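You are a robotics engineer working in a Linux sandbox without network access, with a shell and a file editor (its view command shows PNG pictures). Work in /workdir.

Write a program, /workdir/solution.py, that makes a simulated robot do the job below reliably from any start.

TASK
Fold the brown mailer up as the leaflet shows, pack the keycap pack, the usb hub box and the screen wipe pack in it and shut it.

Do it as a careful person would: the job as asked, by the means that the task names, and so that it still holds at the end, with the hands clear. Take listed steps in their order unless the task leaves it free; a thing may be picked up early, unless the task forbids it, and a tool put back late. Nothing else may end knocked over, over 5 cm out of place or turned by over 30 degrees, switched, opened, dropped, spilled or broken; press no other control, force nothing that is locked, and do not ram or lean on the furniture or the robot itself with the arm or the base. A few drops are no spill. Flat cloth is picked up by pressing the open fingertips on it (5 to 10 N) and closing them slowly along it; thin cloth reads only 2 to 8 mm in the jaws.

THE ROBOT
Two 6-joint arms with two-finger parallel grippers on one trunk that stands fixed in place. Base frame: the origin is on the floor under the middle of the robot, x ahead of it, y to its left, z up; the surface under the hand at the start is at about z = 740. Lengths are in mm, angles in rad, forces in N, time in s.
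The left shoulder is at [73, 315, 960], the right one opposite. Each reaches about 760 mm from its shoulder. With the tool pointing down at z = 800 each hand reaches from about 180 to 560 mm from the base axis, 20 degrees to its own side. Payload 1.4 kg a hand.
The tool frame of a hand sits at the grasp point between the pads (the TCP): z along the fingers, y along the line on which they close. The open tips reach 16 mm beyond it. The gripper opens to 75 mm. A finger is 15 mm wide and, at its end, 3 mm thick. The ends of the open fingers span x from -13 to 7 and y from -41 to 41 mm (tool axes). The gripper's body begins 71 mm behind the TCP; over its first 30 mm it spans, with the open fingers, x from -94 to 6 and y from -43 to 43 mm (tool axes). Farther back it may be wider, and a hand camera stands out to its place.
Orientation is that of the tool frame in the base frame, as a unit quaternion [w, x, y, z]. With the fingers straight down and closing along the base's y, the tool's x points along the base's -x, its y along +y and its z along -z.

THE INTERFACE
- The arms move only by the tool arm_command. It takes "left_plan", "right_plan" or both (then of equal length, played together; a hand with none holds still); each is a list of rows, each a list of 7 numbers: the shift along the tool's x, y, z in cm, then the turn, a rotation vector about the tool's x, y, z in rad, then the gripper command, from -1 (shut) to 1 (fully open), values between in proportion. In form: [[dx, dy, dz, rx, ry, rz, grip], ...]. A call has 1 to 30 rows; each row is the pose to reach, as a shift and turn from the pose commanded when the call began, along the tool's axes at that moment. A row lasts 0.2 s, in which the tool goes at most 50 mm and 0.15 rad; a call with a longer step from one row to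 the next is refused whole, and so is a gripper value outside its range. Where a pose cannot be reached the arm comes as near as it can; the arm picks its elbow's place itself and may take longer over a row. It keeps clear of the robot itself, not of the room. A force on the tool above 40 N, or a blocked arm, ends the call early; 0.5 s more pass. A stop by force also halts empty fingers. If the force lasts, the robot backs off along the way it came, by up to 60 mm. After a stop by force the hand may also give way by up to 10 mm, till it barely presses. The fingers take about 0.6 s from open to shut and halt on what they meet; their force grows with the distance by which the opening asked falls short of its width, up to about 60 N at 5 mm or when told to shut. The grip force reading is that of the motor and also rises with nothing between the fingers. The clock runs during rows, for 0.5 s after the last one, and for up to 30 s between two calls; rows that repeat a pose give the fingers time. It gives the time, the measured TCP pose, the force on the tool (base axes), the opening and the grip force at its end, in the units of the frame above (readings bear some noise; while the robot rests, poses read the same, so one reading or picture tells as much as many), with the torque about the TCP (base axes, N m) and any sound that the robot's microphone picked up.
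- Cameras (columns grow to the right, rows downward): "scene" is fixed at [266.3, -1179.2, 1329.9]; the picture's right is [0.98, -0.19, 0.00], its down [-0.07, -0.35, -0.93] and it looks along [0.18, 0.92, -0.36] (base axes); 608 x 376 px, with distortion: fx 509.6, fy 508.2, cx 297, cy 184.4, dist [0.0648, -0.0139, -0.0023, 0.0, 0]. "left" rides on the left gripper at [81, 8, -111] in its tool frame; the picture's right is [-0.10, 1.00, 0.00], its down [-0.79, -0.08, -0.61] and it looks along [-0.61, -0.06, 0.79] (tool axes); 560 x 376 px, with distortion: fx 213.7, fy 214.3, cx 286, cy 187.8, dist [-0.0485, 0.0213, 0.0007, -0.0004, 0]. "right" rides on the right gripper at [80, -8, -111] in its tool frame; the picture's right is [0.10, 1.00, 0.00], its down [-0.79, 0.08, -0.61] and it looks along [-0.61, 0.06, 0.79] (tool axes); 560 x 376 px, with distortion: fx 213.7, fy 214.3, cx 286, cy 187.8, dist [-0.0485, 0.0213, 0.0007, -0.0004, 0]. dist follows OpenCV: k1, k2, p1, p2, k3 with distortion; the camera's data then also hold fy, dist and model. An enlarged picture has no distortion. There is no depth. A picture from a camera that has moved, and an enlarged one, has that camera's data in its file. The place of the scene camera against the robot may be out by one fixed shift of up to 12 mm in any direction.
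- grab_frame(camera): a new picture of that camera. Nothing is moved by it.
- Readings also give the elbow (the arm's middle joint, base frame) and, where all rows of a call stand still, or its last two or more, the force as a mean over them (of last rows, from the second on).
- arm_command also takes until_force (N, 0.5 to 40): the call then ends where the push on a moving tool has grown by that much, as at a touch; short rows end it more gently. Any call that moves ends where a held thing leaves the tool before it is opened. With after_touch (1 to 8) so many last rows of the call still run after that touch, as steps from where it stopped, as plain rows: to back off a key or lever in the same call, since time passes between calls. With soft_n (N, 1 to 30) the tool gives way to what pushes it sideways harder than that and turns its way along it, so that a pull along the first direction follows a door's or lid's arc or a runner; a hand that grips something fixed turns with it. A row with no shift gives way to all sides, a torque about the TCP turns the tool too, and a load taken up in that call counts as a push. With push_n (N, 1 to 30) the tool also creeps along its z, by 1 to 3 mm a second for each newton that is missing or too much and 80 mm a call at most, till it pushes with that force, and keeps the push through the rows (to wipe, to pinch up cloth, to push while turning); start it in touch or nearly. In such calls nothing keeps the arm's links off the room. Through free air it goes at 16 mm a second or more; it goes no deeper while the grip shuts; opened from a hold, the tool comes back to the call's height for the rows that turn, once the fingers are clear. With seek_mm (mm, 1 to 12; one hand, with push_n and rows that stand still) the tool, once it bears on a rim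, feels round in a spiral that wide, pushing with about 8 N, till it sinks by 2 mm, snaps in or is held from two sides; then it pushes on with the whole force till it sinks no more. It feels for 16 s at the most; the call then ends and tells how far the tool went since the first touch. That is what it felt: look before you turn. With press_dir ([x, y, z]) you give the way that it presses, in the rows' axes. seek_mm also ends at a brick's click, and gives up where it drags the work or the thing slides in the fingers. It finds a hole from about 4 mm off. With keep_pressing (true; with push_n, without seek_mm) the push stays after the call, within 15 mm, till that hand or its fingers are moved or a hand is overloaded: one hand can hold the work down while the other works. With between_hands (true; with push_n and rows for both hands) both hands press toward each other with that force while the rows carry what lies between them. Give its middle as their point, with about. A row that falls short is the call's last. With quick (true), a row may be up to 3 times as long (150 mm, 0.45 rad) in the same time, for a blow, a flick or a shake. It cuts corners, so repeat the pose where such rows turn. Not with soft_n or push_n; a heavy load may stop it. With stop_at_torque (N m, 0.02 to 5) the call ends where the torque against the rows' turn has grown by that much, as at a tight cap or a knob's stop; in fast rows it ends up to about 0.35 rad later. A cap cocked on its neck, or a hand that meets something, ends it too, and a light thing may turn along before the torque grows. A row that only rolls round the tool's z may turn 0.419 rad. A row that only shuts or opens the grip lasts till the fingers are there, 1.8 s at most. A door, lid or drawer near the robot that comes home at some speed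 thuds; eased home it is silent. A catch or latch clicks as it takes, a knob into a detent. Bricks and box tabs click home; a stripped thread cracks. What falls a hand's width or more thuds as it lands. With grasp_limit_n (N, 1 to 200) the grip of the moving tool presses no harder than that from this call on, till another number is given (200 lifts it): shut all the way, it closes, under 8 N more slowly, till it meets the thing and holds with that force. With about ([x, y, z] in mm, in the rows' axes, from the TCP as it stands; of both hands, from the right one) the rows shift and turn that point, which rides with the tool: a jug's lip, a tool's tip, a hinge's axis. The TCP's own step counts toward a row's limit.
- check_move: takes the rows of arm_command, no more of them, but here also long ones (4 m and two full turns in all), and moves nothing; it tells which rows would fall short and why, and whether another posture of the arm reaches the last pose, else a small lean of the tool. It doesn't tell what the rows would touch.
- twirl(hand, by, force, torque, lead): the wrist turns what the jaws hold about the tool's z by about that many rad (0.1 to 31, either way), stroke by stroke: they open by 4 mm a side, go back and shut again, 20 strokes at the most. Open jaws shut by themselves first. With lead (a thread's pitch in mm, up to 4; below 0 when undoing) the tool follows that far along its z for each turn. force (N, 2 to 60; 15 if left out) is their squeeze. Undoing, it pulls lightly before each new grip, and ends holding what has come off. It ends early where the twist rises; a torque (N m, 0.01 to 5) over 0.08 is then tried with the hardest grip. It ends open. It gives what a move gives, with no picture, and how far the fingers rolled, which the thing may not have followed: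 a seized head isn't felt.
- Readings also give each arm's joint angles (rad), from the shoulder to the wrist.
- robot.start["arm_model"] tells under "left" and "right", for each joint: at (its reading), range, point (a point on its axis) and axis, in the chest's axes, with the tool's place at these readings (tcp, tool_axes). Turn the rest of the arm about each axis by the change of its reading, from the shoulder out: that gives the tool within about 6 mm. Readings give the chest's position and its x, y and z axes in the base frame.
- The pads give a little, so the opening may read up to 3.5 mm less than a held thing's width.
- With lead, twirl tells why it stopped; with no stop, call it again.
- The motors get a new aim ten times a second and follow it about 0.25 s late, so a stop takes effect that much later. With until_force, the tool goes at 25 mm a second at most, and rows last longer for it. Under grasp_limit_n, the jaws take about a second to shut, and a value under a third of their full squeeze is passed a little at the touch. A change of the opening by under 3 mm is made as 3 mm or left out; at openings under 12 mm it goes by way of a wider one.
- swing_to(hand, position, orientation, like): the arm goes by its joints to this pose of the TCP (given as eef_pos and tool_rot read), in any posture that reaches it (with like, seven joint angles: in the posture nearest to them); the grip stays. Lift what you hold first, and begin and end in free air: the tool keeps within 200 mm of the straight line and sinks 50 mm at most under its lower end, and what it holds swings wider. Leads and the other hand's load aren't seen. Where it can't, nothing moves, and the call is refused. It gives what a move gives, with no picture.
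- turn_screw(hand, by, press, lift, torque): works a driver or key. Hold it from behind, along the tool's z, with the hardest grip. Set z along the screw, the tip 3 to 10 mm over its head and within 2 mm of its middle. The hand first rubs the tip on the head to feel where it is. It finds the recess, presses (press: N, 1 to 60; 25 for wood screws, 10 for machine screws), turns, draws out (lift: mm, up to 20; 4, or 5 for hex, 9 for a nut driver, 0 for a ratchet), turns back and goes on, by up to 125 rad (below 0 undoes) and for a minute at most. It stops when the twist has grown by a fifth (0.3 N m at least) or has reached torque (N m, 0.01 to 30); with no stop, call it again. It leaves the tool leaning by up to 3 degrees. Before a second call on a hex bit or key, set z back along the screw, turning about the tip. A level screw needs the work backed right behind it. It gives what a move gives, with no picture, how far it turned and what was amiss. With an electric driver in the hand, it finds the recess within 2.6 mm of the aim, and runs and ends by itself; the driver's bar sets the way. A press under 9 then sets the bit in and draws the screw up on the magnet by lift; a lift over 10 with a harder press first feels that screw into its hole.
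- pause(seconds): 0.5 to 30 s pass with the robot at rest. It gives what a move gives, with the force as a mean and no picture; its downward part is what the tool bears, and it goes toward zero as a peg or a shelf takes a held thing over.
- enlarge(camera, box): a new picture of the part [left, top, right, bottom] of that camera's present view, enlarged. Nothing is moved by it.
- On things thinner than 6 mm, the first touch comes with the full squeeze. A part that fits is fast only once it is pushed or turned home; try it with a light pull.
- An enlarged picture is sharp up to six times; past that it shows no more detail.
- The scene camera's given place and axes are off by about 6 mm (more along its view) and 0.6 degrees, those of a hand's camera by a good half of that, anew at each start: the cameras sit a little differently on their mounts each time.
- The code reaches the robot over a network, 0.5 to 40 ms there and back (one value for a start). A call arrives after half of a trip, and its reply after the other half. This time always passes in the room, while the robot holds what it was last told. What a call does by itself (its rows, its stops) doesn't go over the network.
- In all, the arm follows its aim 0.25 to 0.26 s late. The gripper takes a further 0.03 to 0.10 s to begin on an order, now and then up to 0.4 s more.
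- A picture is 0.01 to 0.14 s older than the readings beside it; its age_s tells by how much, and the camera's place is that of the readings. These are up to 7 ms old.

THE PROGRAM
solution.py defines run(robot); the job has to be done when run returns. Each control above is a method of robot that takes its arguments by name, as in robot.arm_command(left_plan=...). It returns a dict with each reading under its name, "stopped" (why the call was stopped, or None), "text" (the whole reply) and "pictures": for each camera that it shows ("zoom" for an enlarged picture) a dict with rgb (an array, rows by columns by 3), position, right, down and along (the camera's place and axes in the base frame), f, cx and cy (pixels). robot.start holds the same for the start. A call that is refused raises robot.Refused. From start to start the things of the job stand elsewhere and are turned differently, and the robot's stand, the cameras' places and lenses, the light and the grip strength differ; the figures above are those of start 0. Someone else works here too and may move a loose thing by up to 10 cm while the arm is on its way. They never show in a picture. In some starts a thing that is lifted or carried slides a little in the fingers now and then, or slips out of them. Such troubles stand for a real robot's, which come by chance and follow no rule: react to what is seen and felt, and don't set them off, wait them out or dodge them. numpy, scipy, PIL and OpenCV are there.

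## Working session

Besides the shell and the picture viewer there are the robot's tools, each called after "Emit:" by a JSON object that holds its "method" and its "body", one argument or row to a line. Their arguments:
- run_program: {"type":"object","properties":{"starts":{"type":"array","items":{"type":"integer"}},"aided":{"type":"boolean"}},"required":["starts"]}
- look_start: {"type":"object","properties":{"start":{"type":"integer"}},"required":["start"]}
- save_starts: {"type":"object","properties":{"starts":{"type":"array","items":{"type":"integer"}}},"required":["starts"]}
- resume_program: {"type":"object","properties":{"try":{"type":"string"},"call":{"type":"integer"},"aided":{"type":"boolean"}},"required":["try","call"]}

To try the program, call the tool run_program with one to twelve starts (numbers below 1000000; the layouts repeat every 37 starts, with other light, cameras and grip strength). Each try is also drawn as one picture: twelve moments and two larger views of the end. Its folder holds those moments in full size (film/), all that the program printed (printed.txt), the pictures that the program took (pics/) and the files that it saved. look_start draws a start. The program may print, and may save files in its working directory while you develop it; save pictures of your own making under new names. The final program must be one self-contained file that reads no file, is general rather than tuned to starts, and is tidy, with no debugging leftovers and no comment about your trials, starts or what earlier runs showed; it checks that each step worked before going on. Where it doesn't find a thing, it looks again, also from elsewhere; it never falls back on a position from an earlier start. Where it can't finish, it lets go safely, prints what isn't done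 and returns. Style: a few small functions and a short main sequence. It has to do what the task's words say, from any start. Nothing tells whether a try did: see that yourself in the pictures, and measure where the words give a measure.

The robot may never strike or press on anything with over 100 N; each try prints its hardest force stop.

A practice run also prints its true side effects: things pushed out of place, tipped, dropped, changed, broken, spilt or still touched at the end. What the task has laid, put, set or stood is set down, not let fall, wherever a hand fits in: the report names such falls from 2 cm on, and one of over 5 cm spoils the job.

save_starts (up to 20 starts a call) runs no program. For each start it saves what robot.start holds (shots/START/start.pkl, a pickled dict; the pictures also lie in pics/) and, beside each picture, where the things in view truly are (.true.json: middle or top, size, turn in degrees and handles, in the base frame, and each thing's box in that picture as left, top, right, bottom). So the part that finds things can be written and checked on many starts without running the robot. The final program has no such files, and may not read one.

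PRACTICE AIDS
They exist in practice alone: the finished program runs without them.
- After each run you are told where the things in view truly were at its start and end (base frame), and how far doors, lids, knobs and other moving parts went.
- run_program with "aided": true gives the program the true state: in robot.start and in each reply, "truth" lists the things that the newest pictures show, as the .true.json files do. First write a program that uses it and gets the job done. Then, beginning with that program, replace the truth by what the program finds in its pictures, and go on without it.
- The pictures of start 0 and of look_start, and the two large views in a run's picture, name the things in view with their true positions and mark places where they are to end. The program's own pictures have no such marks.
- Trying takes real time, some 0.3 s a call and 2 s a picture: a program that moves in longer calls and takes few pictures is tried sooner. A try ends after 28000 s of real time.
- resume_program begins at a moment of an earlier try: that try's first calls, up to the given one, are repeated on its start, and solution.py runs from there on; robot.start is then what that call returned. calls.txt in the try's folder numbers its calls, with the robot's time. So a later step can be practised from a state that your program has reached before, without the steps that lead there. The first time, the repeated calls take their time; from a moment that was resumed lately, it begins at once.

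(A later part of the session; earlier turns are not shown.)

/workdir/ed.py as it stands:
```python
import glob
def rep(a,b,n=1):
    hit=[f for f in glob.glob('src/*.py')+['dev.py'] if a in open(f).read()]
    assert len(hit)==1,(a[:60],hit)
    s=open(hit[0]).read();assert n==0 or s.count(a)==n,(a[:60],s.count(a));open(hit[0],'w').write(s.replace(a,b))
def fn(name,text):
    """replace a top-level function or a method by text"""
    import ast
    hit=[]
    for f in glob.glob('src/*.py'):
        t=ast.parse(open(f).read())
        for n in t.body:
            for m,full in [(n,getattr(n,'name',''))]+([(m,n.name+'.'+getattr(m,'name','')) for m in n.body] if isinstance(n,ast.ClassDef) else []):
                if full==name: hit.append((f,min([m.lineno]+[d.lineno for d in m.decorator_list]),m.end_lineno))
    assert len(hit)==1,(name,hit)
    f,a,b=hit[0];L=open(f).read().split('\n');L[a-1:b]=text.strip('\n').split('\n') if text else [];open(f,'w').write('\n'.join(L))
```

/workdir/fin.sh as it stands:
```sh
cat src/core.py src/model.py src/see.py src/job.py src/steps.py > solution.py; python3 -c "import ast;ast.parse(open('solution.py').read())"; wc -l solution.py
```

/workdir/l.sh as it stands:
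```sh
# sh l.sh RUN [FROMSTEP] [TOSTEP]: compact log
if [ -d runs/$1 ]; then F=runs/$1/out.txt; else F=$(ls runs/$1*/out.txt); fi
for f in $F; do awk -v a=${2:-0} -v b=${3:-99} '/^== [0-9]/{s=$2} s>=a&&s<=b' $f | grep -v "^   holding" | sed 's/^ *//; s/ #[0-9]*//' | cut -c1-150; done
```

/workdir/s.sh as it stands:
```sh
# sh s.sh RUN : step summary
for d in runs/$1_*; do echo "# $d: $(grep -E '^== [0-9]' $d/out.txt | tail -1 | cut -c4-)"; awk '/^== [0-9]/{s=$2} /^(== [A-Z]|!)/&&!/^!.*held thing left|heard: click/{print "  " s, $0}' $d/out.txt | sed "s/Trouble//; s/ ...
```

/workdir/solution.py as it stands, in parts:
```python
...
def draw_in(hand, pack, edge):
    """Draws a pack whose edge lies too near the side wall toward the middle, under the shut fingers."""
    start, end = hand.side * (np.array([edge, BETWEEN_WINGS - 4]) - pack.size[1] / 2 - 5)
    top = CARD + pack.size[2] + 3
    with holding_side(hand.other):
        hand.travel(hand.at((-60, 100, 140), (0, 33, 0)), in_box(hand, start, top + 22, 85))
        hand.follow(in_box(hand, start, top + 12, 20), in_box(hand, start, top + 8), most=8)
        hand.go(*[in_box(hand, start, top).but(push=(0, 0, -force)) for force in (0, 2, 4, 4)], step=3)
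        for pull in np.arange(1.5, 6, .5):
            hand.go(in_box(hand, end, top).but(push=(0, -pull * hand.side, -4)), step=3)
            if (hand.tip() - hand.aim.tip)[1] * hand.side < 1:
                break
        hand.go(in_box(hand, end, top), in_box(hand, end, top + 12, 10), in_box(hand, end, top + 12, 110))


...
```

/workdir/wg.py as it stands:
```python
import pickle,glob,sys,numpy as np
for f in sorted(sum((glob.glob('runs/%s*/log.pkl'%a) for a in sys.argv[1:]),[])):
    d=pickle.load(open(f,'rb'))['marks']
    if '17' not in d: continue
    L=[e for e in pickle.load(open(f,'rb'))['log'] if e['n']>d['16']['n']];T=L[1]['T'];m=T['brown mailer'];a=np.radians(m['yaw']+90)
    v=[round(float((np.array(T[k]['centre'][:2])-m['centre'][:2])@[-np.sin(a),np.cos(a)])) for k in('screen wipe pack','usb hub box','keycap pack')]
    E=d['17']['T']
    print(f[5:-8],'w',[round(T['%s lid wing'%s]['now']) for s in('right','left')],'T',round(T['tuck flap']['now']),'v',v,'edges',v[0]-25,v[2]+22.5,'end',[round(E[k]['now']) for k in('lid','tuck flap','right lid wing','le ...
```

Emit:
{"method": "run_program", "body": {
  "starts": [15,17,26,27,28,1,2,35],
  "aided": true
}}

```text
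start 15: the program ran to its end; ended at 1201 s after 666 calls; force stops 0; side effects: none; picture: runs/106_start15/film.png
truly, at the start (base frame, mm): brown mailer middle [367.0, 189.0, 741.0], turned -102.0 degrees; keycap pack middle [327.0, 544.0, 749.0], turned -23.0 degrees; brown mailer inside top [371.0, 188.0, 743.0], turned -102.0 degrees; usb hub box middle [267.0, 378.0, 749.0], turned -6.0 degrees; screen wipe pack middle [357.0, -328.0, 748.0], turned 71.0 degrees; brown mailer right front ear middle [259.0, 94.0, 741.0], turned to -0.0 degrees (shut 90.0, open 0.0); brown mailer left inner wall middle [406.0, 379.0, 741.0], turned to 0.0 degrees (shut 90.0, open 0.0); brown mailer right wall top middle [335.0, 33.0, 741.0], turned to 0.0 degrees (shut 90.0, open 0.0); brown mailer left wall top middle [399.0, 346.0, 741.0], turned to 0.0 degrees (shut 90.0, open 0.0); brown mailer right outer wall middle [342.0, 67.0, 741.0], turned to -0.0 degrees (shut 90.0, open 0.0); brown mailer right inner wall middle [328.0, -1.0, 741.0], turned to 0.0 degrees (shut 90.0, open 0.0); brown mailer left front ear middle [305.0, 319.0, 741.0], turned to -0.0 degrees (shut 90.0, open 0.0); brown mailer left outer wall middle [392.0, 312.0, 741.0], turned to -0.0 degrees (shut 90.0, open 0.0); brown mailer front wall middle [281.0, 207.0, 741.0], turned to 0.0 degrees (shut 90.0, open 0.0); brown mailer right back ear middle [429.0, 59.0, 741.0], turned to 0.0 degrees (shut 90.0, open 0.0); brown mailer left back ear middle [475.0, 284.0, 741.0], turned to 0.0 degrees (shut 90.0, open 0.0)
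truly, at the end (base frame, mm): brown mailer middle [411.0, 20.0, 741.0], turned -89.0 degrees; keycap pack middle [415.0, 69.0, 752.0], turned 1.0 degrees; brown mailer inside top [415.0, 20.0, 743.0], turned -89.0 degrees; usb hub box middle [411.0, 16.0, 752.0], turned 3.0 degrees; brown mailer right wall top middle [412.0, -71.0, 805.0], turned to 88.6 degrees (shut 90.0, open 0.0); brown mailer left wall top middle [409.0, 110.0, 805.0], turned to 89.4 degrees (shut 90.0, open 0.0); brown mailer right outer wall middle [412.0, -74.0, 773.0], turned to 89.6 degrees (shut 90.0, open 0.0); brown mailer right front ear middle [381.0, -71.0, 772.0], turned to 89.5 degrees (shut 90.0, open 0.0); brown mailer left outer wall middle [409.0, 113.0, 773.0], turned to 89.6 degrees (shut 90.0, open 0.0); brown mailer right inner wall middle [412.0, -67.0, 774.0], turned to 90.7 degrees (shut 90.0, open 0.0); brown mailer left front ear middle [377.0, 109.0, 772.0], turned to 89.5 degrees (shut 90.0, open 0.0); brown mailer right lid wing middle [413.0, -62.0, 779.0], turned to 90.8 degrees (shut 90.0, open 0.0); brown mailer left inner wall middle [409.0, 106.0, 774.0], turned to 89.9 degrees (shut 90.0, open 0.0); brown mailer left lid wing middle [410.0, 101.0, 779.0], turned to 92.4 degrees (shut 90.0, open 0.0); brown mailer right back ear middle [443.0, -70.0, 771.0], turned to 89.5 degrees (shut 90.0, open 0.0); brown mailer left back ear middle [440.0, 110.0, 771.0], turned to 89.5 degrees (shut 90.0, open 0.0)
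truly, parts that move: brown mailer right front ear turns from 90 (shut) to 0 (open) degrees: -0 at the start, -9.9 to 147.3 on the way, 89.5 at the end; brown mailer left inner wall turns from 90 (shut) to 0 (open) degrees: 0 at the start, 0 to 105.6 on the way, 89.9 at the end; brown mailer right wall top turns from 90 (shut) to 0 (open) degrees: 0 at the start, -0.3 to 89.8 on the way, 88.6 at the end; brown mailer left wall top turns from 90 (shut) to 0 (open) degrees: 0 at the start, 0 to 90.2 on the way, 89.4 at the end; brown mailer right outer wall turns from 90 (shut) to 0 (open) degrees: -0 at the start, -0.2 to 90.4 on the way, 89.6 at the end; brown mailer right inner wall turns from 90 (shut) to 0 (open) degrees: 0 at the start, 0 to 108.8 on the way, 90.7 at the end; brown mailer left front ear turns from 90 (shut) to 0 (open) degrees: -0 at the start, -9.9 to 144.7 on the way, 89.5 at the end; brown mailer left outer wall turns from 90 (shut) to 0 (open) degrees: -0 at the start, -0.2 to 90.4 on the way, 89.6 at the end

start 17: the program ran to its end; ended at 1126 s after 633 calls; force stops 0; side effects: none; picture: runs/106_start17/film.png
truly, at the start (base frame, mm): brown mailer middle [300.0, -132.0, 741.0], turned -70.0 degrees; keycap pack middle [249.0, 213.0, 749.0], turned 20.0 degrees; brown mailer inside top [304.0, -131.0, 743.0], turned -70.0 degrees; usb hub box middle [436.0, 147.0, 749.0], turned 71.0 degrees; screen wipe pack middle [332.0, -454.0, 748.0], turned 136.0 degrees; brown mailer right wall top middle [354.0, -283.0, 741.0], turned to 0.0 degrees (shut 90.0, open 0.0); brown mailer right inner wall middle [366.0, -315.0, 741.0], turned to 0.0 degrees (shut 90.0, open 0.0); brown mailer left wall top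 middle [245.0, 18.0, 741.0], turned to 0.0 degrees (shut 90.0, open 0.0); brown mailer left outer wall middle [257.0, -15.0, 741.0], turned to -0.0 degrees (shut 90.0, open 0.0); brown mailer left inner wall middle [234.0, 50.0, 741.0], turned to 0.0 degrees (shut 90.0, open 0.0); brown mailer right outer wall middle [342.0, -250.0, 741.0], turned to -0.0 degrees (shut 90.0, open 0.0); brown mailer left back ear middle [342.0, 5.0, 741.0], turned to 0.0 degrees (shut 90.0, open 0.0); brown mailer right back ear middle [420.0, -211.0, 741.0], turned to 0.0 degrees (shut 90.0, open 0.0); brown mailer right front ear middle [257.0, -270.0, 741.0], turned to -0.0 degrees (shut 90.0, open 0.0); brown mailer left front ear middle [179.0, -54.0, 741.0], turned to -0.0 degrees (shut 90.0, open 0.0); brown mailer left lid wing middle [428.0, 26.0, 741.0], turned to 0.0 degrees (shut 90.0, open 0.0)
truly, at the end (base frame, mm): brown mailer middle [392.0, -7.0, 741.0], turned -90.0 degrees; brown mailer right wall top middle [392.0, -97.0, 805.0], turned to 89.8 degrees (shut 90.0, open 0.0); brown mailer left wall top middle [392.0, 83.0, 805.0], turned to 90.2 degrees (shut 90.0, open 0.0); brown mailer right outer wall middle [392.0, -100.0, 773.0], turned to 89.6 degrees (shut 90.0, open 0.0); brown mailer left outer wall middle [392.0, 87.0, 773.0], turned to 89.6 degrees (shut 90.0, open 0.0); brown mailer right inner wall middle [392.0, -93.0, 774.0], turned to 89.6 degrees (shut 90.0, open 0.0); brown mailer left inner wall middle [392.0, 80.0, 774.0], turned to 89.1 degrees (shut 90.0, open 0.0); brown mailer lid middle [392.0, -7.0, 802.0], turned to 91.5 degrees (shut 90.0, open 0.0); brown mailer front wall middle [335.0, -7.0, 773.0], turned to 89.5 degrees (shut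 90.0, open 0.0); leaflet middle [593.0, -435.0, 873.0], turned -102.0 degrees
truly, parts that move: brown mailer right wall top turns from 90 (shut) to 0 (open) degrees: 0 at the start, -0.4 to 90.6 on the way, 89.8 at the end; brown mailer right inner wall turns from 90 (shut) to 0 (open) degrees: 0 at the start, 0 to 106.6 on the way, 89.6 at the end; brown mailer left wall top turns from 90 (shut) to 0 (open) degrees: 0 at the start, 0 to 90.9 on the way, 90.2 at the end; brown mailer left outer wall turns from 90 (shut) to 0 (open) degrees: -0 at the start, -0 to 90.4 on the way, 89.6 at the end; brown mailer left inner wall turns from 90 (shut) to 0 (open) degrees: 0 at the start, 0 to 106.7 on the way, 89.1 at the end; brown mailer right outer wall turns from 90 (shut) to 0 (open) degrees: -0 at the start, -0.1 to 90.4 on the way, 89.6 at the end; brown mailer left back ear turns from 90 (shut) to 0 (open) degrees: 0 at the start, -18 to 143.5 on the way, 89.5 at the end; brown mailer right back ear turns from 90 (shut) to 0 (open) degrees: 0 at the start, -18 to 146 on the way, 89.5 at the end

start 26: the program ran to its end; ended at 1105 s after 616 calls; force stops 0; side effects: none; picture: runs/106_start26/film.png
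truly, at the start (base frame, mm): brown mailer middle [299.0, 115.0, 741.0], turned -92.0 degrees; keycap pack middle [310.0, 457.0, 749.0], turned 155.0 degrees; brown mailer inside top [303.0, 115.0, 743.0], turned -92.0 degrees; usb hub box middle [478.0, 419.0, 749.0], turned 125.0 degrees; screen wipe pack middle [400.0, -356.0, 748.0], turned 120.0 degrees; brown mailer right outer wall middle [293.0, -10.0, 741.0], turned to -0.0 degrees (shut 90.0, open 0.0); brown mailer right front ear middle [207.0, 4.0, 741.0], turned to -0.0 degrees (shut 90.0, open 0.0); brown mailer right wall top middle [292.0, -45.0, 741.0], turned to 0.0 degrees (shut 90.0, open 0.0); brown mailer right inner wall middle [290.0, -79.0, 741.0], turned to 0.0 degrees (shut 90.0, open 0.0); brown mailer front wall middle [211.0, 119.0, 741.0], turned to 0.0 degrees (shut 90.0, open 0.0); brown mailer right back ear middle [380.0, -4.0, 741.0], turned to 0.0 degrees (shut 90.0, open 0.0); brown mailer back wall middle [387.0, 111.0, 741.0], turned to -0.0 degrees (shut 90.0, open 0.0); brown mailer right lid wing middle [469.0, 2.0, 741.0], turned to 0.0 degrees (shut 90.0, open 0.0); brown mailer left front ear middle [217.0, 233.0, 741.0], turned to -0.0 degrees (shut 90.0, open 0.0); brown mailer left outer wall middle [304.0, 240.0, 741.0], turned to -0.0 degrees (shut 90.0, open 0.0); brown mailer lid middle [473.0, 108.0, 741.0], turned to -0.0 degrees (shut 90.0, open 0.0)
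truly, at the end (base frame, mm): brown mailer middle [398.0, 5.0, 741.0], turned -89.0 degrees; brown mailer right wall top middle [400.0, -85.0, 805.0], turned to 89.7 degrees (shut 90.0, open 0.0); brown mailer left wall top middle [396.0, 95.0, 804.0], turned to 90.8 degrees (shut 90.0, open 0.0); brown mailer right outer wall middle [400.0, -89.0, 773.0], turned to 89.6 degrees (shut 90.0, open 0.0); brown mailer left outer wall middle [396.0, 98.0, 773.0], turned to 89.6 degrees (shut 90.0, open 0.0); brown mailer right inner wall middle [400.0, -82.0, 774.0], turned to 89.6 degrees (shut 90.0, open 0.0); brown mailer left inner wall middle [396.0, 91.0, 773.0], turned to 88.6 degrees (shut 90.0, open 0.0); brown mailer lid middle [399.0, 5.0, 802.0], turned to 91.5 degrees (shut 90.0, open 0.0); brown mailer front wall middle [341.0, 3.0, 773.0], turned to 89.4 degrees (shut 90.0, open 0.0); leaflet middle [711.0, -206.0, 873.0], turned -108.0 degrees
truly, parts that move: brown mailer right outer wall turns from 90 (shut) to 0 (open) degrees: -0 at the start, -0.1 to 90.4 on the way, 89.6 at the end; brown mailer right front ear turns from 90 (shut) to 0 (open) degrees: -0 at the start, -13.6 to 144.6 on the way, 89.5 at the end; brown mailer right wall top turns from 90 (shut) to 0 (open) degrees: 0 at the start, -0.3 to 90.7 on the way, 89.7 at the end; brown mailer right inner wall turns from 90 (shut) to 0 (open) degrees: 0 at the start, 0 to 105.8 on the way, 89.6 at the end; brown mailer front wall turns from 90 (shut) to 0 (open) degrees: 0 at the start, 0 to 141.5 on the way, 89.4 at the end; brown mailer right back ear turns from 90 (shut) to 0 (open) degrees: 0 at the start, -20.7 to 143.3 on the way, 89.5 at the end; brown mailer back wall turns from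 90 (shut) to 0 (open) degrees: -0 at the start, -0 to 92.5 on the way, 91.2 at the end; brown mailer right lid wing turns from 90 (shut) to 0 (open) degrees: 0 at the start, -0.7 to 166.7 on the way, 90.3 at the end

start 27: the program ran to its end; ended at 1152 s after 643 calls; force stops 0; side effects: none; picture: runs/106_start27/film.png
truly, at the start (base frame, mm): brown mailer middle [443.0, 89.0, 741.0], turned -72.0 degrees; keycap pack middle [496.0, 443.0, 749.0], turned 73.0 degrees; brown mailer inside top [447.0, 90.0, 743.0], turned -72.0 degrees; usb hub box middle [599.0, 349.0, 749.0], turned 87.0 degrees; screen wipe pack middle [429.0, -260.0, 748.0], turned 69.0 degrees; brown mailer right front ear middle [395.0, -47.0, 741.0], turned to -0.0 degrees (shut 90.0, open 0.0); brown mailer front wall middle [360.0, 63.0, 741.0], turned to 0.0 degrees (shut 90.0, open 0.0); brown mailer right outer wall middle [481.0, -30.0, 741.0], turned to -0.0 degrees (shut 90.0, open 0.0); brown mailer right wall top middle [492.0, -63.0, 741.0], turned to 0.0 degrees (shut 90.0, open 0.0); brown mailer left front ear middle [326.0, 173.0, 741.0], turned to -0.0 degrees (shut 90.0, open 0.0); brown mailer right inner wall middle [502.0, -96.0, 741.0], turned to 0.0 degrees (shut 90.0, open 0.0); brown mailer left outer wall middle [405.0, 208.0, 741.0], turned to -0.0 degrees (shut 90.0, open 0.0); brown mailer right back ear middle [561.0, 6.0, 741.0], turned to 0.0 degrees (shut 90.0, open 0.0); brown mailer back wall middle [527.0, 116.0, 741.0], turned to -0.0 degrees (shut 90.0, open 0.0); brown mailer left inner wall middle [385.0, 274.0, 741.0], turned to 0.0 degrees (shut 90.0, open 0.0); brown mailer left wall top middle [395.0, 242.0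, 741.0], turned to 0.0 degrees (shut 90.0, open 0.0)
truly, at the end (base frame, mm): brown mailer middle [412.0, -20.0, 741.0], turned -87.0 degrees; brown mailer right wall top middle [416.0, -110.0, 804.0], turned to 90.7 degrees (shut 90.0, open 0.0); brown mailer left wall top middle [407.0, 70.0, 805.0], turned to 90.2 degrees (shut 90.0, open 0.0); brown mailer right outer wall middle [416.0, -113.0, 773.0], turned to 89.6 degrees (shut 90.0, open 0.0); brown mailer left outer wall middle [407.0, 74.0, 773.0], turned to 89.6 degrees (shut 90.0, open 0.0); brown mailer right inner wall middle [416.0, -106.0, 773.0], turned to 88.6 degrees (shut 90.0, open 0.0); brown mailer left inner wall middle [407.0, 66.0, 773.0], turned to 89.1 degrees (shut 90.0, open 0.0); brown mailer left lid wing middle [409.0, 61.0, 779.0], turned to 91.8 degrees (shut 90.0, open 0.0); brown mailer lid middle [412.0, -20.0, 802.0], turned to 91.5 degrees (shut 90.0, open 0.0); brown mailer tuck flap middle [358.0, -23.0, 772.0], turned to 88.1 degrees (shut 90.0, open 0.0); brown mailer front wall middle [355.0, -23.0, 773.0], turned to 89.4 degrees (shut 90.0, open 0.0)
truly, parts that move: brown mailer right front ear turns from 90 (shut) to 0 (open) degrees: -0 at the start, -8.8 to 145.6 on the way, 89.5 at the end; brown mailer front wall turns from 90 (shut) to 0 (open) degrees: 0 at the start, 0 to 139.2 on the way, 89.4 at the end; brown mailer right outer wall turns from 90 (shut) to 0 (open) degrees: -0 at the start, -0 to 90.4 on the way, 89.6 at the end; brown mailer right wall top turns from 90 (shut) to 0 (open) degrees: 0 at the start, -0.4 to 91.5 on the way, 90.7 at the end; brown mailer left front ear turns from 90 (shut) to 0 (open) degrees: -0 at the start, -8.8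 to 143 on the way, 89.5 at the end; brown mailer right inner wall turns from 90 (shut) to 0 (open) degrees: 0 at the start, 0 to 106.6 on the way, 88.6 at the end; brown mailer left outer wall turns from 90 (shut) to 0 (open) degrees: -0 at the start, -0 to 90.4 on the way, 89.6 at the end; brown mailer right back ear turns from 90 (shut) to 0 (open) degrees: 0 at the start, -16.4 to 144.6 on the way, 89.5 at the end

start 28: the program ran to its end; ended at 1130 s after 642 calls; force stops 0; side effects: none; picture: runs/106_start28/film.png
truly, at the start (base frame, mm): brown mailer middle [452.0, 23.0, 741.0], turned -83.0 degrees; keycap pack middle [581.0, 314.0, 749.0], turned 97.0 degrees; brown mailer inside top [456.0, 24.0, 743.0], turned -83.0 degrees; usb hub box middle [397.0, 313.0, 749.0], turned -120.0 degrees; screen wipe pack middle [483.0, -351.0, 748.0], turned 161.0 degrees; brown mailer left front ear middle [352.0, 126.0, 741.0], turned to -0.0 degrees (shut 90.0, open 0.0); brown mailer left inner wall middle [428.0, 216.0, 741.0], turned to 0.0 degrees (shut 90.0, open 0.0); brown mailer left wall top middle [432.0, 182.0, 741.0], turned to 0.0 degrees (shut 90.0, open 0.0); brown mailer left outer wall middle [436.0, 147.0, 741.0], turned to -0.0 degrees (shut 90.0, open 0.0); brown mailer front wall middle [365.0, 12.0, 741.0], turned to 0.0 degrees (shut 90.0, open 0.0); brown mailer left back ear middle [524.0, 148.0, 741.0], turned to 0.0 degrees (shut 90.0, open 0.0); brown mailer right front ear middle [380.0, -102.0, 741.0], turned to -0.0 degrees (shut 90.0, open 0.0); brown mailer right outer wall middle [467.0, -101.0, 741.0], turned to -0.0 degrees (shut 90.0, open 0.0); brown mailer back wall middle [539.0, 34.0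, 741.0], turned to -0.0 degrees (shut 90.0, open 0.0); brown mailer right wall top middle [471.0, -136.0, 741.0], turned to 0.0 degrees (shut 90.0, open 0.0); brown mailer left lid wing middle [612.0, 149.0, 741.0], turned to 0.0 degrees (shut 90.0, open 0.0)
truly, at the end (base frame, mm): brown mailer middle [405.0, -7.0, 741.0], turned -89.0 degrees; brown mailer right wall top middle [408.0, -97.0, 805.0], turned to 90.1 degrees (shut 90.0, open 0.0); brown mailer left wall top middle [403.0, 83.0, 805.0], turned to 89.3 degrees (shut 90.0, open 0.0); brown mailer right outer wall middle [408.0, -101.0, 773.0], turned to 89.6 degrees (shut 90.0, open 0.0); brown mailer left outer wall middle [403.0, 86.0, 773.0], turned to 89.6 degrees (shut 90.0, open 0.0); brown mailer right inner wall middle [407.0, -94.0, 774.0], turned to 89.3 degrees (shut 90.0, open 0.0); brown mailer left inner wall middle [403.0, 79.0, 774.0], turned to 90.1 degrees (shut 90.0, open 0.0); brown mailer lid middle [406.0, -7.0, 802.0], turned to 91.5 degrees (shut 90.0, open 0.0); brown mailer front wall middle [349.0, -9.0, 773.0], turned to 89.5 degrees (shut 90.0, open 0.0)
truly, parts that move: brown mailer left front ear turns from 90 (shut) to 0 (open) degrees: -0 at the start, -16 to 142.9 on the way, 89.5 at the end; brown mailer left inner wall turns from 90 (shut) to 0 (open) degrees: 0 at the start, 0 to 105.7 on the way, 90.1 at the end; brown mailer left wall top turns from 90 (shut) to 0 (open) degrees: 0 at the start, 0 to 90.4 on the way, 89.3 at the end; brown mailer left outer wall turns from 90 (shut) to 0 (open) degrees: -0 at the start, -0 to 90.4 on the way, 89.6 at the end; brown mailer front wall turns from 90 (shut) to 0 (open) degrees: 0 at the start, 0 to 142.2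 on the way, 89.5 at the end; brown mailer left back ear turns from 90 (shut) to 0 (open) degrees: 0 at the start, -13 to 144.8 on the way, 89.5 at the end; brown mailer right front ear turns from 90 (shut) to 0 (open) degrees: -0 at the start, -16 to 142.8 on the way, 89.5 at the end; brown mailer right outer wall turns from 90 (shut) to 0 (open) degrees: -0 at the start, -0.2 to 90.4 on the way, 89.6 at the end

start 1: the program ran to its end; ended at 1189 s after 663 calls; force stops 0; side effects: none; picture: runs/106_start1/film.png
truly, at the start (base frame, mm): brown mailer middle [352.0, 75.0, 741.0], turned -113.0 degrees; keycap pack middle [330.0, 350.0, 749.0], turned 110.0 degrees; brown mailer inside top [356.0, 73.0, 743.0], turned -113.0 degrees; usb hub box middle [564.0, 232.0, 749.0], turned -51.0 degrees; screen wipe pack middle [311.0, -206.0, 748.0], turned -58.0 degrees; brown mailer right outer wall middle [304.0, -40.0, 741.0], turned to -0.0 degrees (shut 90.0, open 0.0); brown mailer right wall top middle [290.0, -73.0, 741.0], turned to 0.0 degrees (shut 90.0, open 0.0); brown mailer right front ear middle [228.0, 2.0, 741.0], turned to -0.0 degrees (shut 90.0, open 0.0); brown mailer right inner wall middle [277.0, -104.0, 741.0], turned to 0.0 degrees (shut 90.0, open 0.0); brown mailer right back ear middle [388.0, -65.0, 741.0], turned to 0.0 degrees (shut 90.0, open 0.0); brown mailer front wall middle [272.0, 109.0, 741.0], turned to 0.0 degrees (shut 90.0, open 0.0); brown mailer left front ear middle [317.0, 214.0, 741.0], turned to -0.0 degrees (shut 90.0, open 0.0); brown mailer back wall middle [434.0, 40.0, 741.0], turned to -0.0 degrees (shut 90.0, open 0.0); brown mailer right lid wing middle [473.0, -90.0, 741.0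], turned to 0.0 degrees (shut 90.0, open 0.0); brown mailer left outer wall middle [401.0, 190.0, 741.0], turned to -0.0 degrees (shut 90.0, open 0.0); brown mailer left wall top middle [415.0, 222.0, 741.0], turned to 0.0 degrees (shut 90.0, open 0.0)
truly, at the end (base frame, mm): brown mailer middle [371.0, 2.0, 741.0], turned -89.0 degrees; brown mailer right wall top middle [372.0, -88.0, 805.0], turned to 89.3 degrees (shut 90.0, open 0.0); brown mailer left wall top middle [369.0, 92.0, 805.0], turned to 89.1 degrees (shut 90.0, open 0.0); brown mailer right outer wall middle [372.0, -91.0, 773.0], turned to 89.6 degrees (shut 90.0, open 0.0); brown mailer left outer wall middle [369.0, 96.0, 773.0], turned to 89.6 degrees (shut 90.0, open 0.0); brown mailer right inner wall middle [372.0, -84.0, 774.0], turned to 90.1 degrees (shut 90.0, open 0.0); brown mailer left inner wall middle [369.0, 88.0, 774.0], turned to 90.2 degrees (shut 90.0, open 0.0); brown mailer lid middle [371.0, 2.0, 802.0], turned to 91.5 degrees (shut 90.0, open 0.0); brown mailer front wall middle [314.0, 1.0, 773.0], turned to 89.5 degrees (shut 90.0, open 0.0); brown mailer back wall middle [427.0, 3.0, 773.0], turned to 90.9 degrees (shut 90.0, open 0.0); leaflet middle [766.0, -297.0, 873.0], turned -104.0 degrees
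truly, parts that move: brown mailer right outer wall turns from 90 (shut) to 0 (open) degrees: -0 at the start, -0 to 90.4 on the way, 89.6 at the end; brown mailer right wall top turns from 90 (shut) to 0 (open) degrees: 0 at the start, -0.3 to 90.3 on the way, 89.3 at the end; brown mailer right front ear turns from 90 (shut) to 0 (open) degrees: -0 at the start, -13.8 to 141.1 on the way, 89.5 at the end; brown mailer right inner wall turns from 90 (shut) to 0 (open) degrees: 0 at the start, 0 to 109 on the way, 90.1 at the end; brown mailer right back ear turns from 90 (shut) to 0 (open) degrees: 0 at the start, -16 to 145.8 on the way, 89.5 at the end; brown mailer front wall turns from 90 (shut) to 0 (open) degrees: 0 at the start, 0 to 141.6 on the way, 89.5 at the end; brown mailer left front ear turns from 90 (shut) to 0 (open) degrees: -0 at the start, -13.8 to 141.4 on the way, 89.5 at the end; brown mailer back wall turns from 90 (shut) to 0 (open) degrees: -0 at the start, -0 to 90.9 on the way, 90.9 at the end

start 2: the program ran to its end; ended at 1084 s after 606 calls; force stops 0; side effects: none; picture: runs/106_start2/film.png
truly, at the start (base frame, mm): brown mailer middle [394.0, -67.0, 741.0], turned -90.0 degrees; keycap pack middle [548.0, 165.0, 749.0], turned 105.0 degrees; brown mailer inside top [398.0, -67.0, 743.0], turned -90.0 degrees; usb hub box middle [361.0, 228.0, 749.0], turned -171.0 degrees; screen wipe pack middle [433.0, -435.0, 748.0], turned 17.0 degrees; brown mailer right front ear middle [307.0, -182.0, 741.0], turned to -0.0 degrees (shut 90.0, open 0.0); brown mailer front wall middle [306.0, -67.0, 741.0], turned to 0.0 degrees (shut 90.0, open 0.0); brown mailer right outer wall middle [393.0,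 -192.0, 741.0], turned to -0.0 degrees (shut 90.0, open 0.0); brown mailer left front ear middle [308.0, 48.0, 741.0], turned to -0.0 degrees (shut 90.0, open 0.0); brown mailer right wall top middle [393.0, -227.0, 741.0], turned to 0.0 degrees (shut 90.0, open 0.0); brown mailer right inner wall middle [393.0, -261.0, 741.0], turned to 0.0 degrees (shut 90.0, open 0.0); brown mailer left wall top middle [395.0, 92.0, 741.0], turned to 0.0 degrees (shut 90.0, open 0.0); brown mailer left outer wall middle [395.0, 58.0, 741.0], turned to -0.0 degrees (shut 90.0, open 0.0); brown mailer left inner wall middle [395.0, 127.0, 741.0], turned to 0.0 degrees (shut 90.0, open 0.0); brown mailer right back ear middle [480.0, -183.0, 741.0], turned to 0.0 degrees (shut 90.0, open 0.0); brown mailer back wall middle [482.0, -68.0, 741.0], turned to -0.0 degrees (shut 90.0, open 0.0)
truly, at the end (base frame, mm): brown mailer middle [399.0, -8.0, 741.0], turned -87.0 degrees; brown mailer right wall top middle [404.0, -98.0, 805.0], turned to 90.0 degrees (shut 90.0, open 0.0); brown mailer left wall top middle [395.0, 82.0, 805.0], turned to 89.7 degrees (shut 90.0, open 0.0); brown mailer right outer wall middle [404.0, -102.0, 773.0], turned to 89.6 degrees (shut 90.0, open 0.0); brown mailer left outer wall middle [395.0, 85.0, 773.0], turned to 89.6 degrees (shut 90.0, open 0.0); brown mailer right inner wall middle [403.0, -94.0, 774.0], turned to 89.4 degrees (shut 90.0, open 0.0); brown mailer left inner wall middle [395.0, 78.0, 774.0], turned to 89.6 degrees (shut 90.0, open 0.0); brown mailer lid middle [400.0, -8.0, 802.0], turned to 91.5 degrees (shut 90.0, open 0.0); brown mailer front wall middle [342.0, -11.0, 773.0], turned to 89.4 degrees (shut 90.0, open 0.0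); leaflet middle [780.0, -433.0, 873.0], turned -96.0 degrees
truly, parts that move: brown mailer right front ear turns from 90 (shut) to 0 (open) degrees: -0 at the start, -14.2 to 143.1 on the way, 89.5 at the end; brown mailer front wall turns from 90 (shut) to 0 (open) degrees: 0 at the start, 0 to 141.8 on the way, 89.4 at the end; brown mailer right outer wall turns from 90 (shut) to 0 (open) degrees: -0 at the start, -0 to 90.4 on the way, 89.6 at the end; brown mailer left front ear turns from 90 (shut) to 0 (open) degrees: -0 at the start, -14.2 to 142.9 on the way, 89.5 at the end; brown mailer right wall top turns from 90 (shut) to 0 (open) degrees: 0 at the start, -0.3 to 90.8 on the way, 90 at the end; brown mailer right inner wall turns from 90 (shut) to 0 (open) degrees: 0 at the start, -0.2 to 106.2 on the way, 89.4 at the end; brown mailer left wall top turns from 90 (shut) to 0 (open) degrees: 0 at the start, 0 to 90.4 on the way, 89.7 at the end; brown mailer left outer wall turns from 90 (shut) to 0 (open) degrees: -0 at the start, -0 to 90.4 on the way, 89.6 at the end

start 35: the program ran to its end; ended at 1076 s after 595 calls; force stops 0; side effects: none; picture: runs/106_start35/film.png
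truly, at the start (base frame, mm): brown mailer middle [470.0, -18.0, 741.0], turned -83.0 degrees; keycap pack middle [504.0, 336.0, 749.0], turned -79.0 degrees; brown mailer inside top [474.0, -18.0, 743.0], turned -83.0 degrees; usb hub box middle [655.0, 256.0, 749.0], turned 149.0 degrees; screen wipe pack middle [420.0, -410.0, 748.0], turned 85.0 degrees; brown mailer right front ear middle [398.0, -143.0, 741.0], turned to -0.0 degrees (shut 90.0, open 0.0); brown mailer front wall middle [383.0, -29.0, 741.0], turned to 0.0 degrees (shut 90.0, open 0.0); brown mailer right outer wall middle [485.0, -142.0, 741.0], turned to -0.0 degrees (shut 90.0, open 0.0); brown mailer right wall top middle [489.0, -177.0, 741.0], turned to 0.0 degrees (shut 90.0, open 0.0); brown mailer right inner wall middle [493.0, -211.0, 741.0], turned to 0.0 degrees (shut 90.0, open 0.0); brown mailer left front ear middle [370.0, 86.0, 741.0], turned to -0.0 degrees (shut 90.0, open 0.0); headphones middle [350.0, 850.0, 1037.0], turned 80.0 degrees; brown mailer right back ear middle [570.0, -122.0, 741.0], turned to 0.0 degrees (shut 90.0, open 0.0); brown mailer left outer wall middle [455.0, 106.0, 741.0], turned to -0.0 degrees (shut 90.0, open 0.0); brown mailer back wall middle [557.0, -8.0, 741.0], turned to -0.0 degrees (shut 90.0, open 0.0); brown mailer left wall top middle [451.0, 141.0, 741.0], turned to 0.0 degrees (shut 90.0, open 0.0)
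truly, at the end (base frame, mm): brown mailer middle [389.0, 2.0, 741.0], turned -87.0 degrees; brown mailer right wall top middle [394.0, -88.0, 805.0], turned to 89.8 degrees (shut 90.0, open 0.0); brown mailer left wall top middle [384.0, 92.0, 804.0], turned to 90.4 degrees (shut 90.0, open 0.0); brown mailer right outer wall middle [394.0, -91.0, 773.0], turned to 89.6 degrees (shut 90.0, open 0.0); brown mailer left outer wall middle [384.0, 95.0, 773.0], turned to 89.6 degrees (shut 90.0, open 0.0); brown mailer right inner wall middle [394.0, -84.0, 774.0], turned to 89.6 degrees (shut 90.0, open 0.0); brown mailer left inner wall middle [385.0, 88.0, 773.0], turned to 88.9 degrees (shut 90.0, open 0.0); brown mailer lid middle [390.0, 2.0, 802.0], turned to 91.5 degrees (shut 90.0, open 0.0); brown mailer front wall middle [333.0, -1.0, 773.0], turned to 89.4 degrees (shut 90.0, open 0.0); leaflet middle [797.0, -354.0, 873.0], turned -89.0 degrees
truly, parts that move: brown mailer right front ear turns from 90 (shut) to 0 (open) degrees: -0 at the start, -13.1 to 143.6 on the way, 89.5 at the end; brown mailer front wall turns from 90 (shut) to 0 (open) degrees: 0 at the start, 0 to 141.2 on the way, 89.4 at the end; brown mailer right outer wall turns from 90 (shut) to 0 (open) degrees: -0 at the start, -0.1 to 90.4 on the way, 89.6 at the end; brown mailer right wall top turns from 90 (shut) to 0 (open) degrees: 0 at the start, -0.8 to 90.8 on the way, 89.8 at the end; brown mailer right inner wall turns from 90 (shut) to 0 (open) degrees: 0 at the start, -0.7 to 106 on the way, 89.6 at the end; brown mailer left front ear turns from 90 (shut) to 0 (open) degrees: -0 at the start, -13.1 to 145 on the way, 89.5 at the end; brown mailer right back ear turns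 from 90 (shut) to 0 (open) degrees: 0 at the start, -14.8 to 145.1 on the way, 89.5 at the end; brown mailer left outer wall turns from 90 (shut) to 0 (open) degrees: -0 at the start, -0 to 90.4 on the way, 89.6 at the end
```

```bash
cd /workdir; sh s.sh 106; python3 wg.py 106; grep -c "^   draw_in" runs/106*/out.txt | tr '\n' ' '
```

```text
# runs/106_start1: 16 shut the lid call 629 t=1131
 1   16 END call 663 t=1189
# runs/106_start15: 16 shut the lid call 632 t=1141
 1   7 RETRY (an ear still sticks out) [fold_ears:1166]
 1   16 END call 666 t=1201
# runs/106_start17: 16 shut the lid call 599 t=1067
 1   16 END call 633 t=1126
# runs/106_start2: 16 shut the lid call 572 t=1025
 1   16 END call 606 t=1084
# runs/106_start26: 16 shut the lid call 582 t=1046
 1   16 END call 616 t=1105
# runs/106_start27: 16 shut the lid call 609 t=1093
 1   16 END call 643 t=1152
# runs/106_start28: 16 shut the lid call 608 t=1072
 1   16 END call 642 t=1130
# runs/106_start35: 16 shut the lid call 561 t=1017
 1   16 END call 595 t=1076
106_start1 w [91, 90] T 63 v [-47, -2, 51] edges -72 73.5 end [92, 88, 91, 90, 89, 89]
106_start15 w [91, 92] T 64 v [-48, -4, 50] edges -73 72.5 end [92, 88, 91, 92, 89, 89]
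106_start17 w [93, 94] T 59 v [-49, -4, 51] edges -74 73.5 end [92, 88, 92, 94, 90, 90]
106_start2 w [93, 92] T 64 v [-48, -3, 50] edges -73 72.5 end [92, 88, 93, 92, 90, 90]
106_start26 w [90, 91] T 61 v [-50, -5, 53] edges -75 75.5 end [92, 88, 90, 91, 90, 91]
106_start27 w [91, 92] T 63 v [-50, -5, 49] edges -75 71.5 end [92, 88, 91, 92, 91, 90]
106_start28 w [91, 92] T 62 v [-48, -3, 48] edges -73 70.5 end [92, 88, 91, 92, 90, 89]
106_start35 w [91, 92] T 64 v [-50, -6, 50] edges -75 72.5 end [92, 88, 91, 92, 90, 90]
runs/106_start1/out.txt:0 runs/106_start15/out.txt:0 runs/106_start17/out.txt:0 runs/106_start2/out.txt:0 runs/106_start26/out.txt:11 runs/106_start27/out.txt:0 runs/106_start28/out.txt:0 runs/106_start35/out.txt:13 
```

```bash
cd /workdir && sh l.sh 106_start15 7 7 | cut -c1-135 | head -18; sh l.sh 106_start26 15 15 | grep draw_in | cut -c1-120; sh l.sh 106_start35 15 15 | grep draw_in | cut -c1-120
```

```text
== 7 fold the ears in call 195 t=372
look r [344 1 -1] a=0.97 err[ 1.2 -1. 0.1] F=80(80) B=82(83) Lid=12(12) lbe=-1(-1) rbe=-0(-2)
lean_wall R[-56 -52 44]e[1 0 1]w2f12 B=80.7 F=89.0 ro=0.8
look l [393 3 1] a=0.94 err[ 4.4 -1. 0.6] F=88(89) B=81(81) Lid=10(11) lbe=-1(-1) rbe=0(-2)
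fold_ear L[103 148 44]e[-2 0 -1]w0 R[-60 -54 44]e[0 0 1]w2 M[-4 1 -1] B=81 F=89 ro=1
fold_ear L[39 58 32]e[0 0 -1]w0 M[-5 1 0] B=80 lbe=45
wait L[38 58 30]e[-1 0 -3]w0
fold_ear L[4 142 104]e[1 -1 4]w0 B=77 lbe=33
fold_ear L[-104 149 45]e[1 0 0]w0
fold_ear L[-32 63 33]e[0 0 0]w0 M[-4 1 -1] lfe=145
wait L[-31 63 33]e[0 0 0]w0
fold_ear L[-6 139 101]e[-3 -3 1]w0 lfe=86
look l [392 4 1] a=0.95 err[3.5 0.1 0.9] F=88(89) B=79(77) Lid=9(11) lfe=85(86) lbe=33(33) rbe=-0(-2)
== RETRY Trouble('an ear still sticks out') ['fold_ears:1166']
let_go L[-31 150 199]e[0 0 0]w0 R[-60 -55 44]e[0 0 1]w2 M[-3 0 -1]
let_go L[-30 150 199]e[0 0 0]w0 R[-57 -56 171]e[2 -1 1]w23 F=83
let_go R[-59 -58 170]e[1 -2 0]w23
look 0 [390 2 0] a=0.97 err[ 1.7 -1.6 0.1] F=83(83) B=77(77) Lid=11(11) lfe=74(86) lbe=33(33) rbe=-1(-2)
draw_in L[-44 34 115]e[-1 1 0]w0 R[-10 -93 67]e[1 -1 -3]w0 B=91
draw_in L[3 49 31]e[-1 1 -1]w0
draw_in L[3 48 26]e[-1 -1 2]w0f10
draw_in L[3 46 27]e[-1 4 3]w0
draw_in
draw_in L[3 47 27]e[-1 4 3]w0
draw_in L[3 46 27]e[-1 4 3]w0
draw_in L[3 46 27]e[-1 3 3]w0
draw_in L[4 45 26]e[0 3 2]w0
draw_in L[4 43 27]e[0 1 3]w0
draw_in L[-57 23 128]e[-1 -1 2]w0 B=90
draw_in L[-42 32 114]e[1 -1 -1]w0 R[-12 -93 66]e[0 -2 -4]w0 M[-1 0 0] B=91
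draw_in L[4 48 33]e[0 -1 1]w0
draw_in L[2 51 24]e[-2 1 0]w0f9 R[-11 -93 66]e[0 -2 -4]w0
draw_in L[2 49 24]e[-2 7 0]w0
draw_in
draw_in
draw_in
draw_in L[2 49 24]e[-2 6 0]w0
draw_in
draw_in L[2 48 24]e[-2 6 0]w0
draw_in
draw_in L[2 47 24]e[-2 4 0]w0 R[-12 -93 66]e[0 -2 -4]w0
draw_in L[-54 22 128]e[2 -2 2]w0 B=90 key[-2 50 12]1/0
```

```bash
cd /workdir && cat > e.py <<'E'
from ed import *
rep("np.arange(1.5, 6, .5)","np.arange(2, 8, .6)")
E
python3 e.py && sh fin.sh && cp solution.py old/final1.py && ls runs | sed 's/.*_start//' | sort -n | uniq | tr '\n' ' '; ls shots | sort -n | tr '\n' ' '
```

```text
1501 solution.py
0 1 2 3 4 5 7 8 9 10 11 12 13 14 15 16 17 18 19 20 21 22 23 24 25 26 27 28 29 30 31 32 33 34 35 36 38 39 43 52 63 72 0 1 2 3 4 5 6 7 8 9 10 11 12 13 14 15 16 17 18 19 20 21 22 23 24 25 26 27 28 29 30 31 32 33 34 35 36 
```

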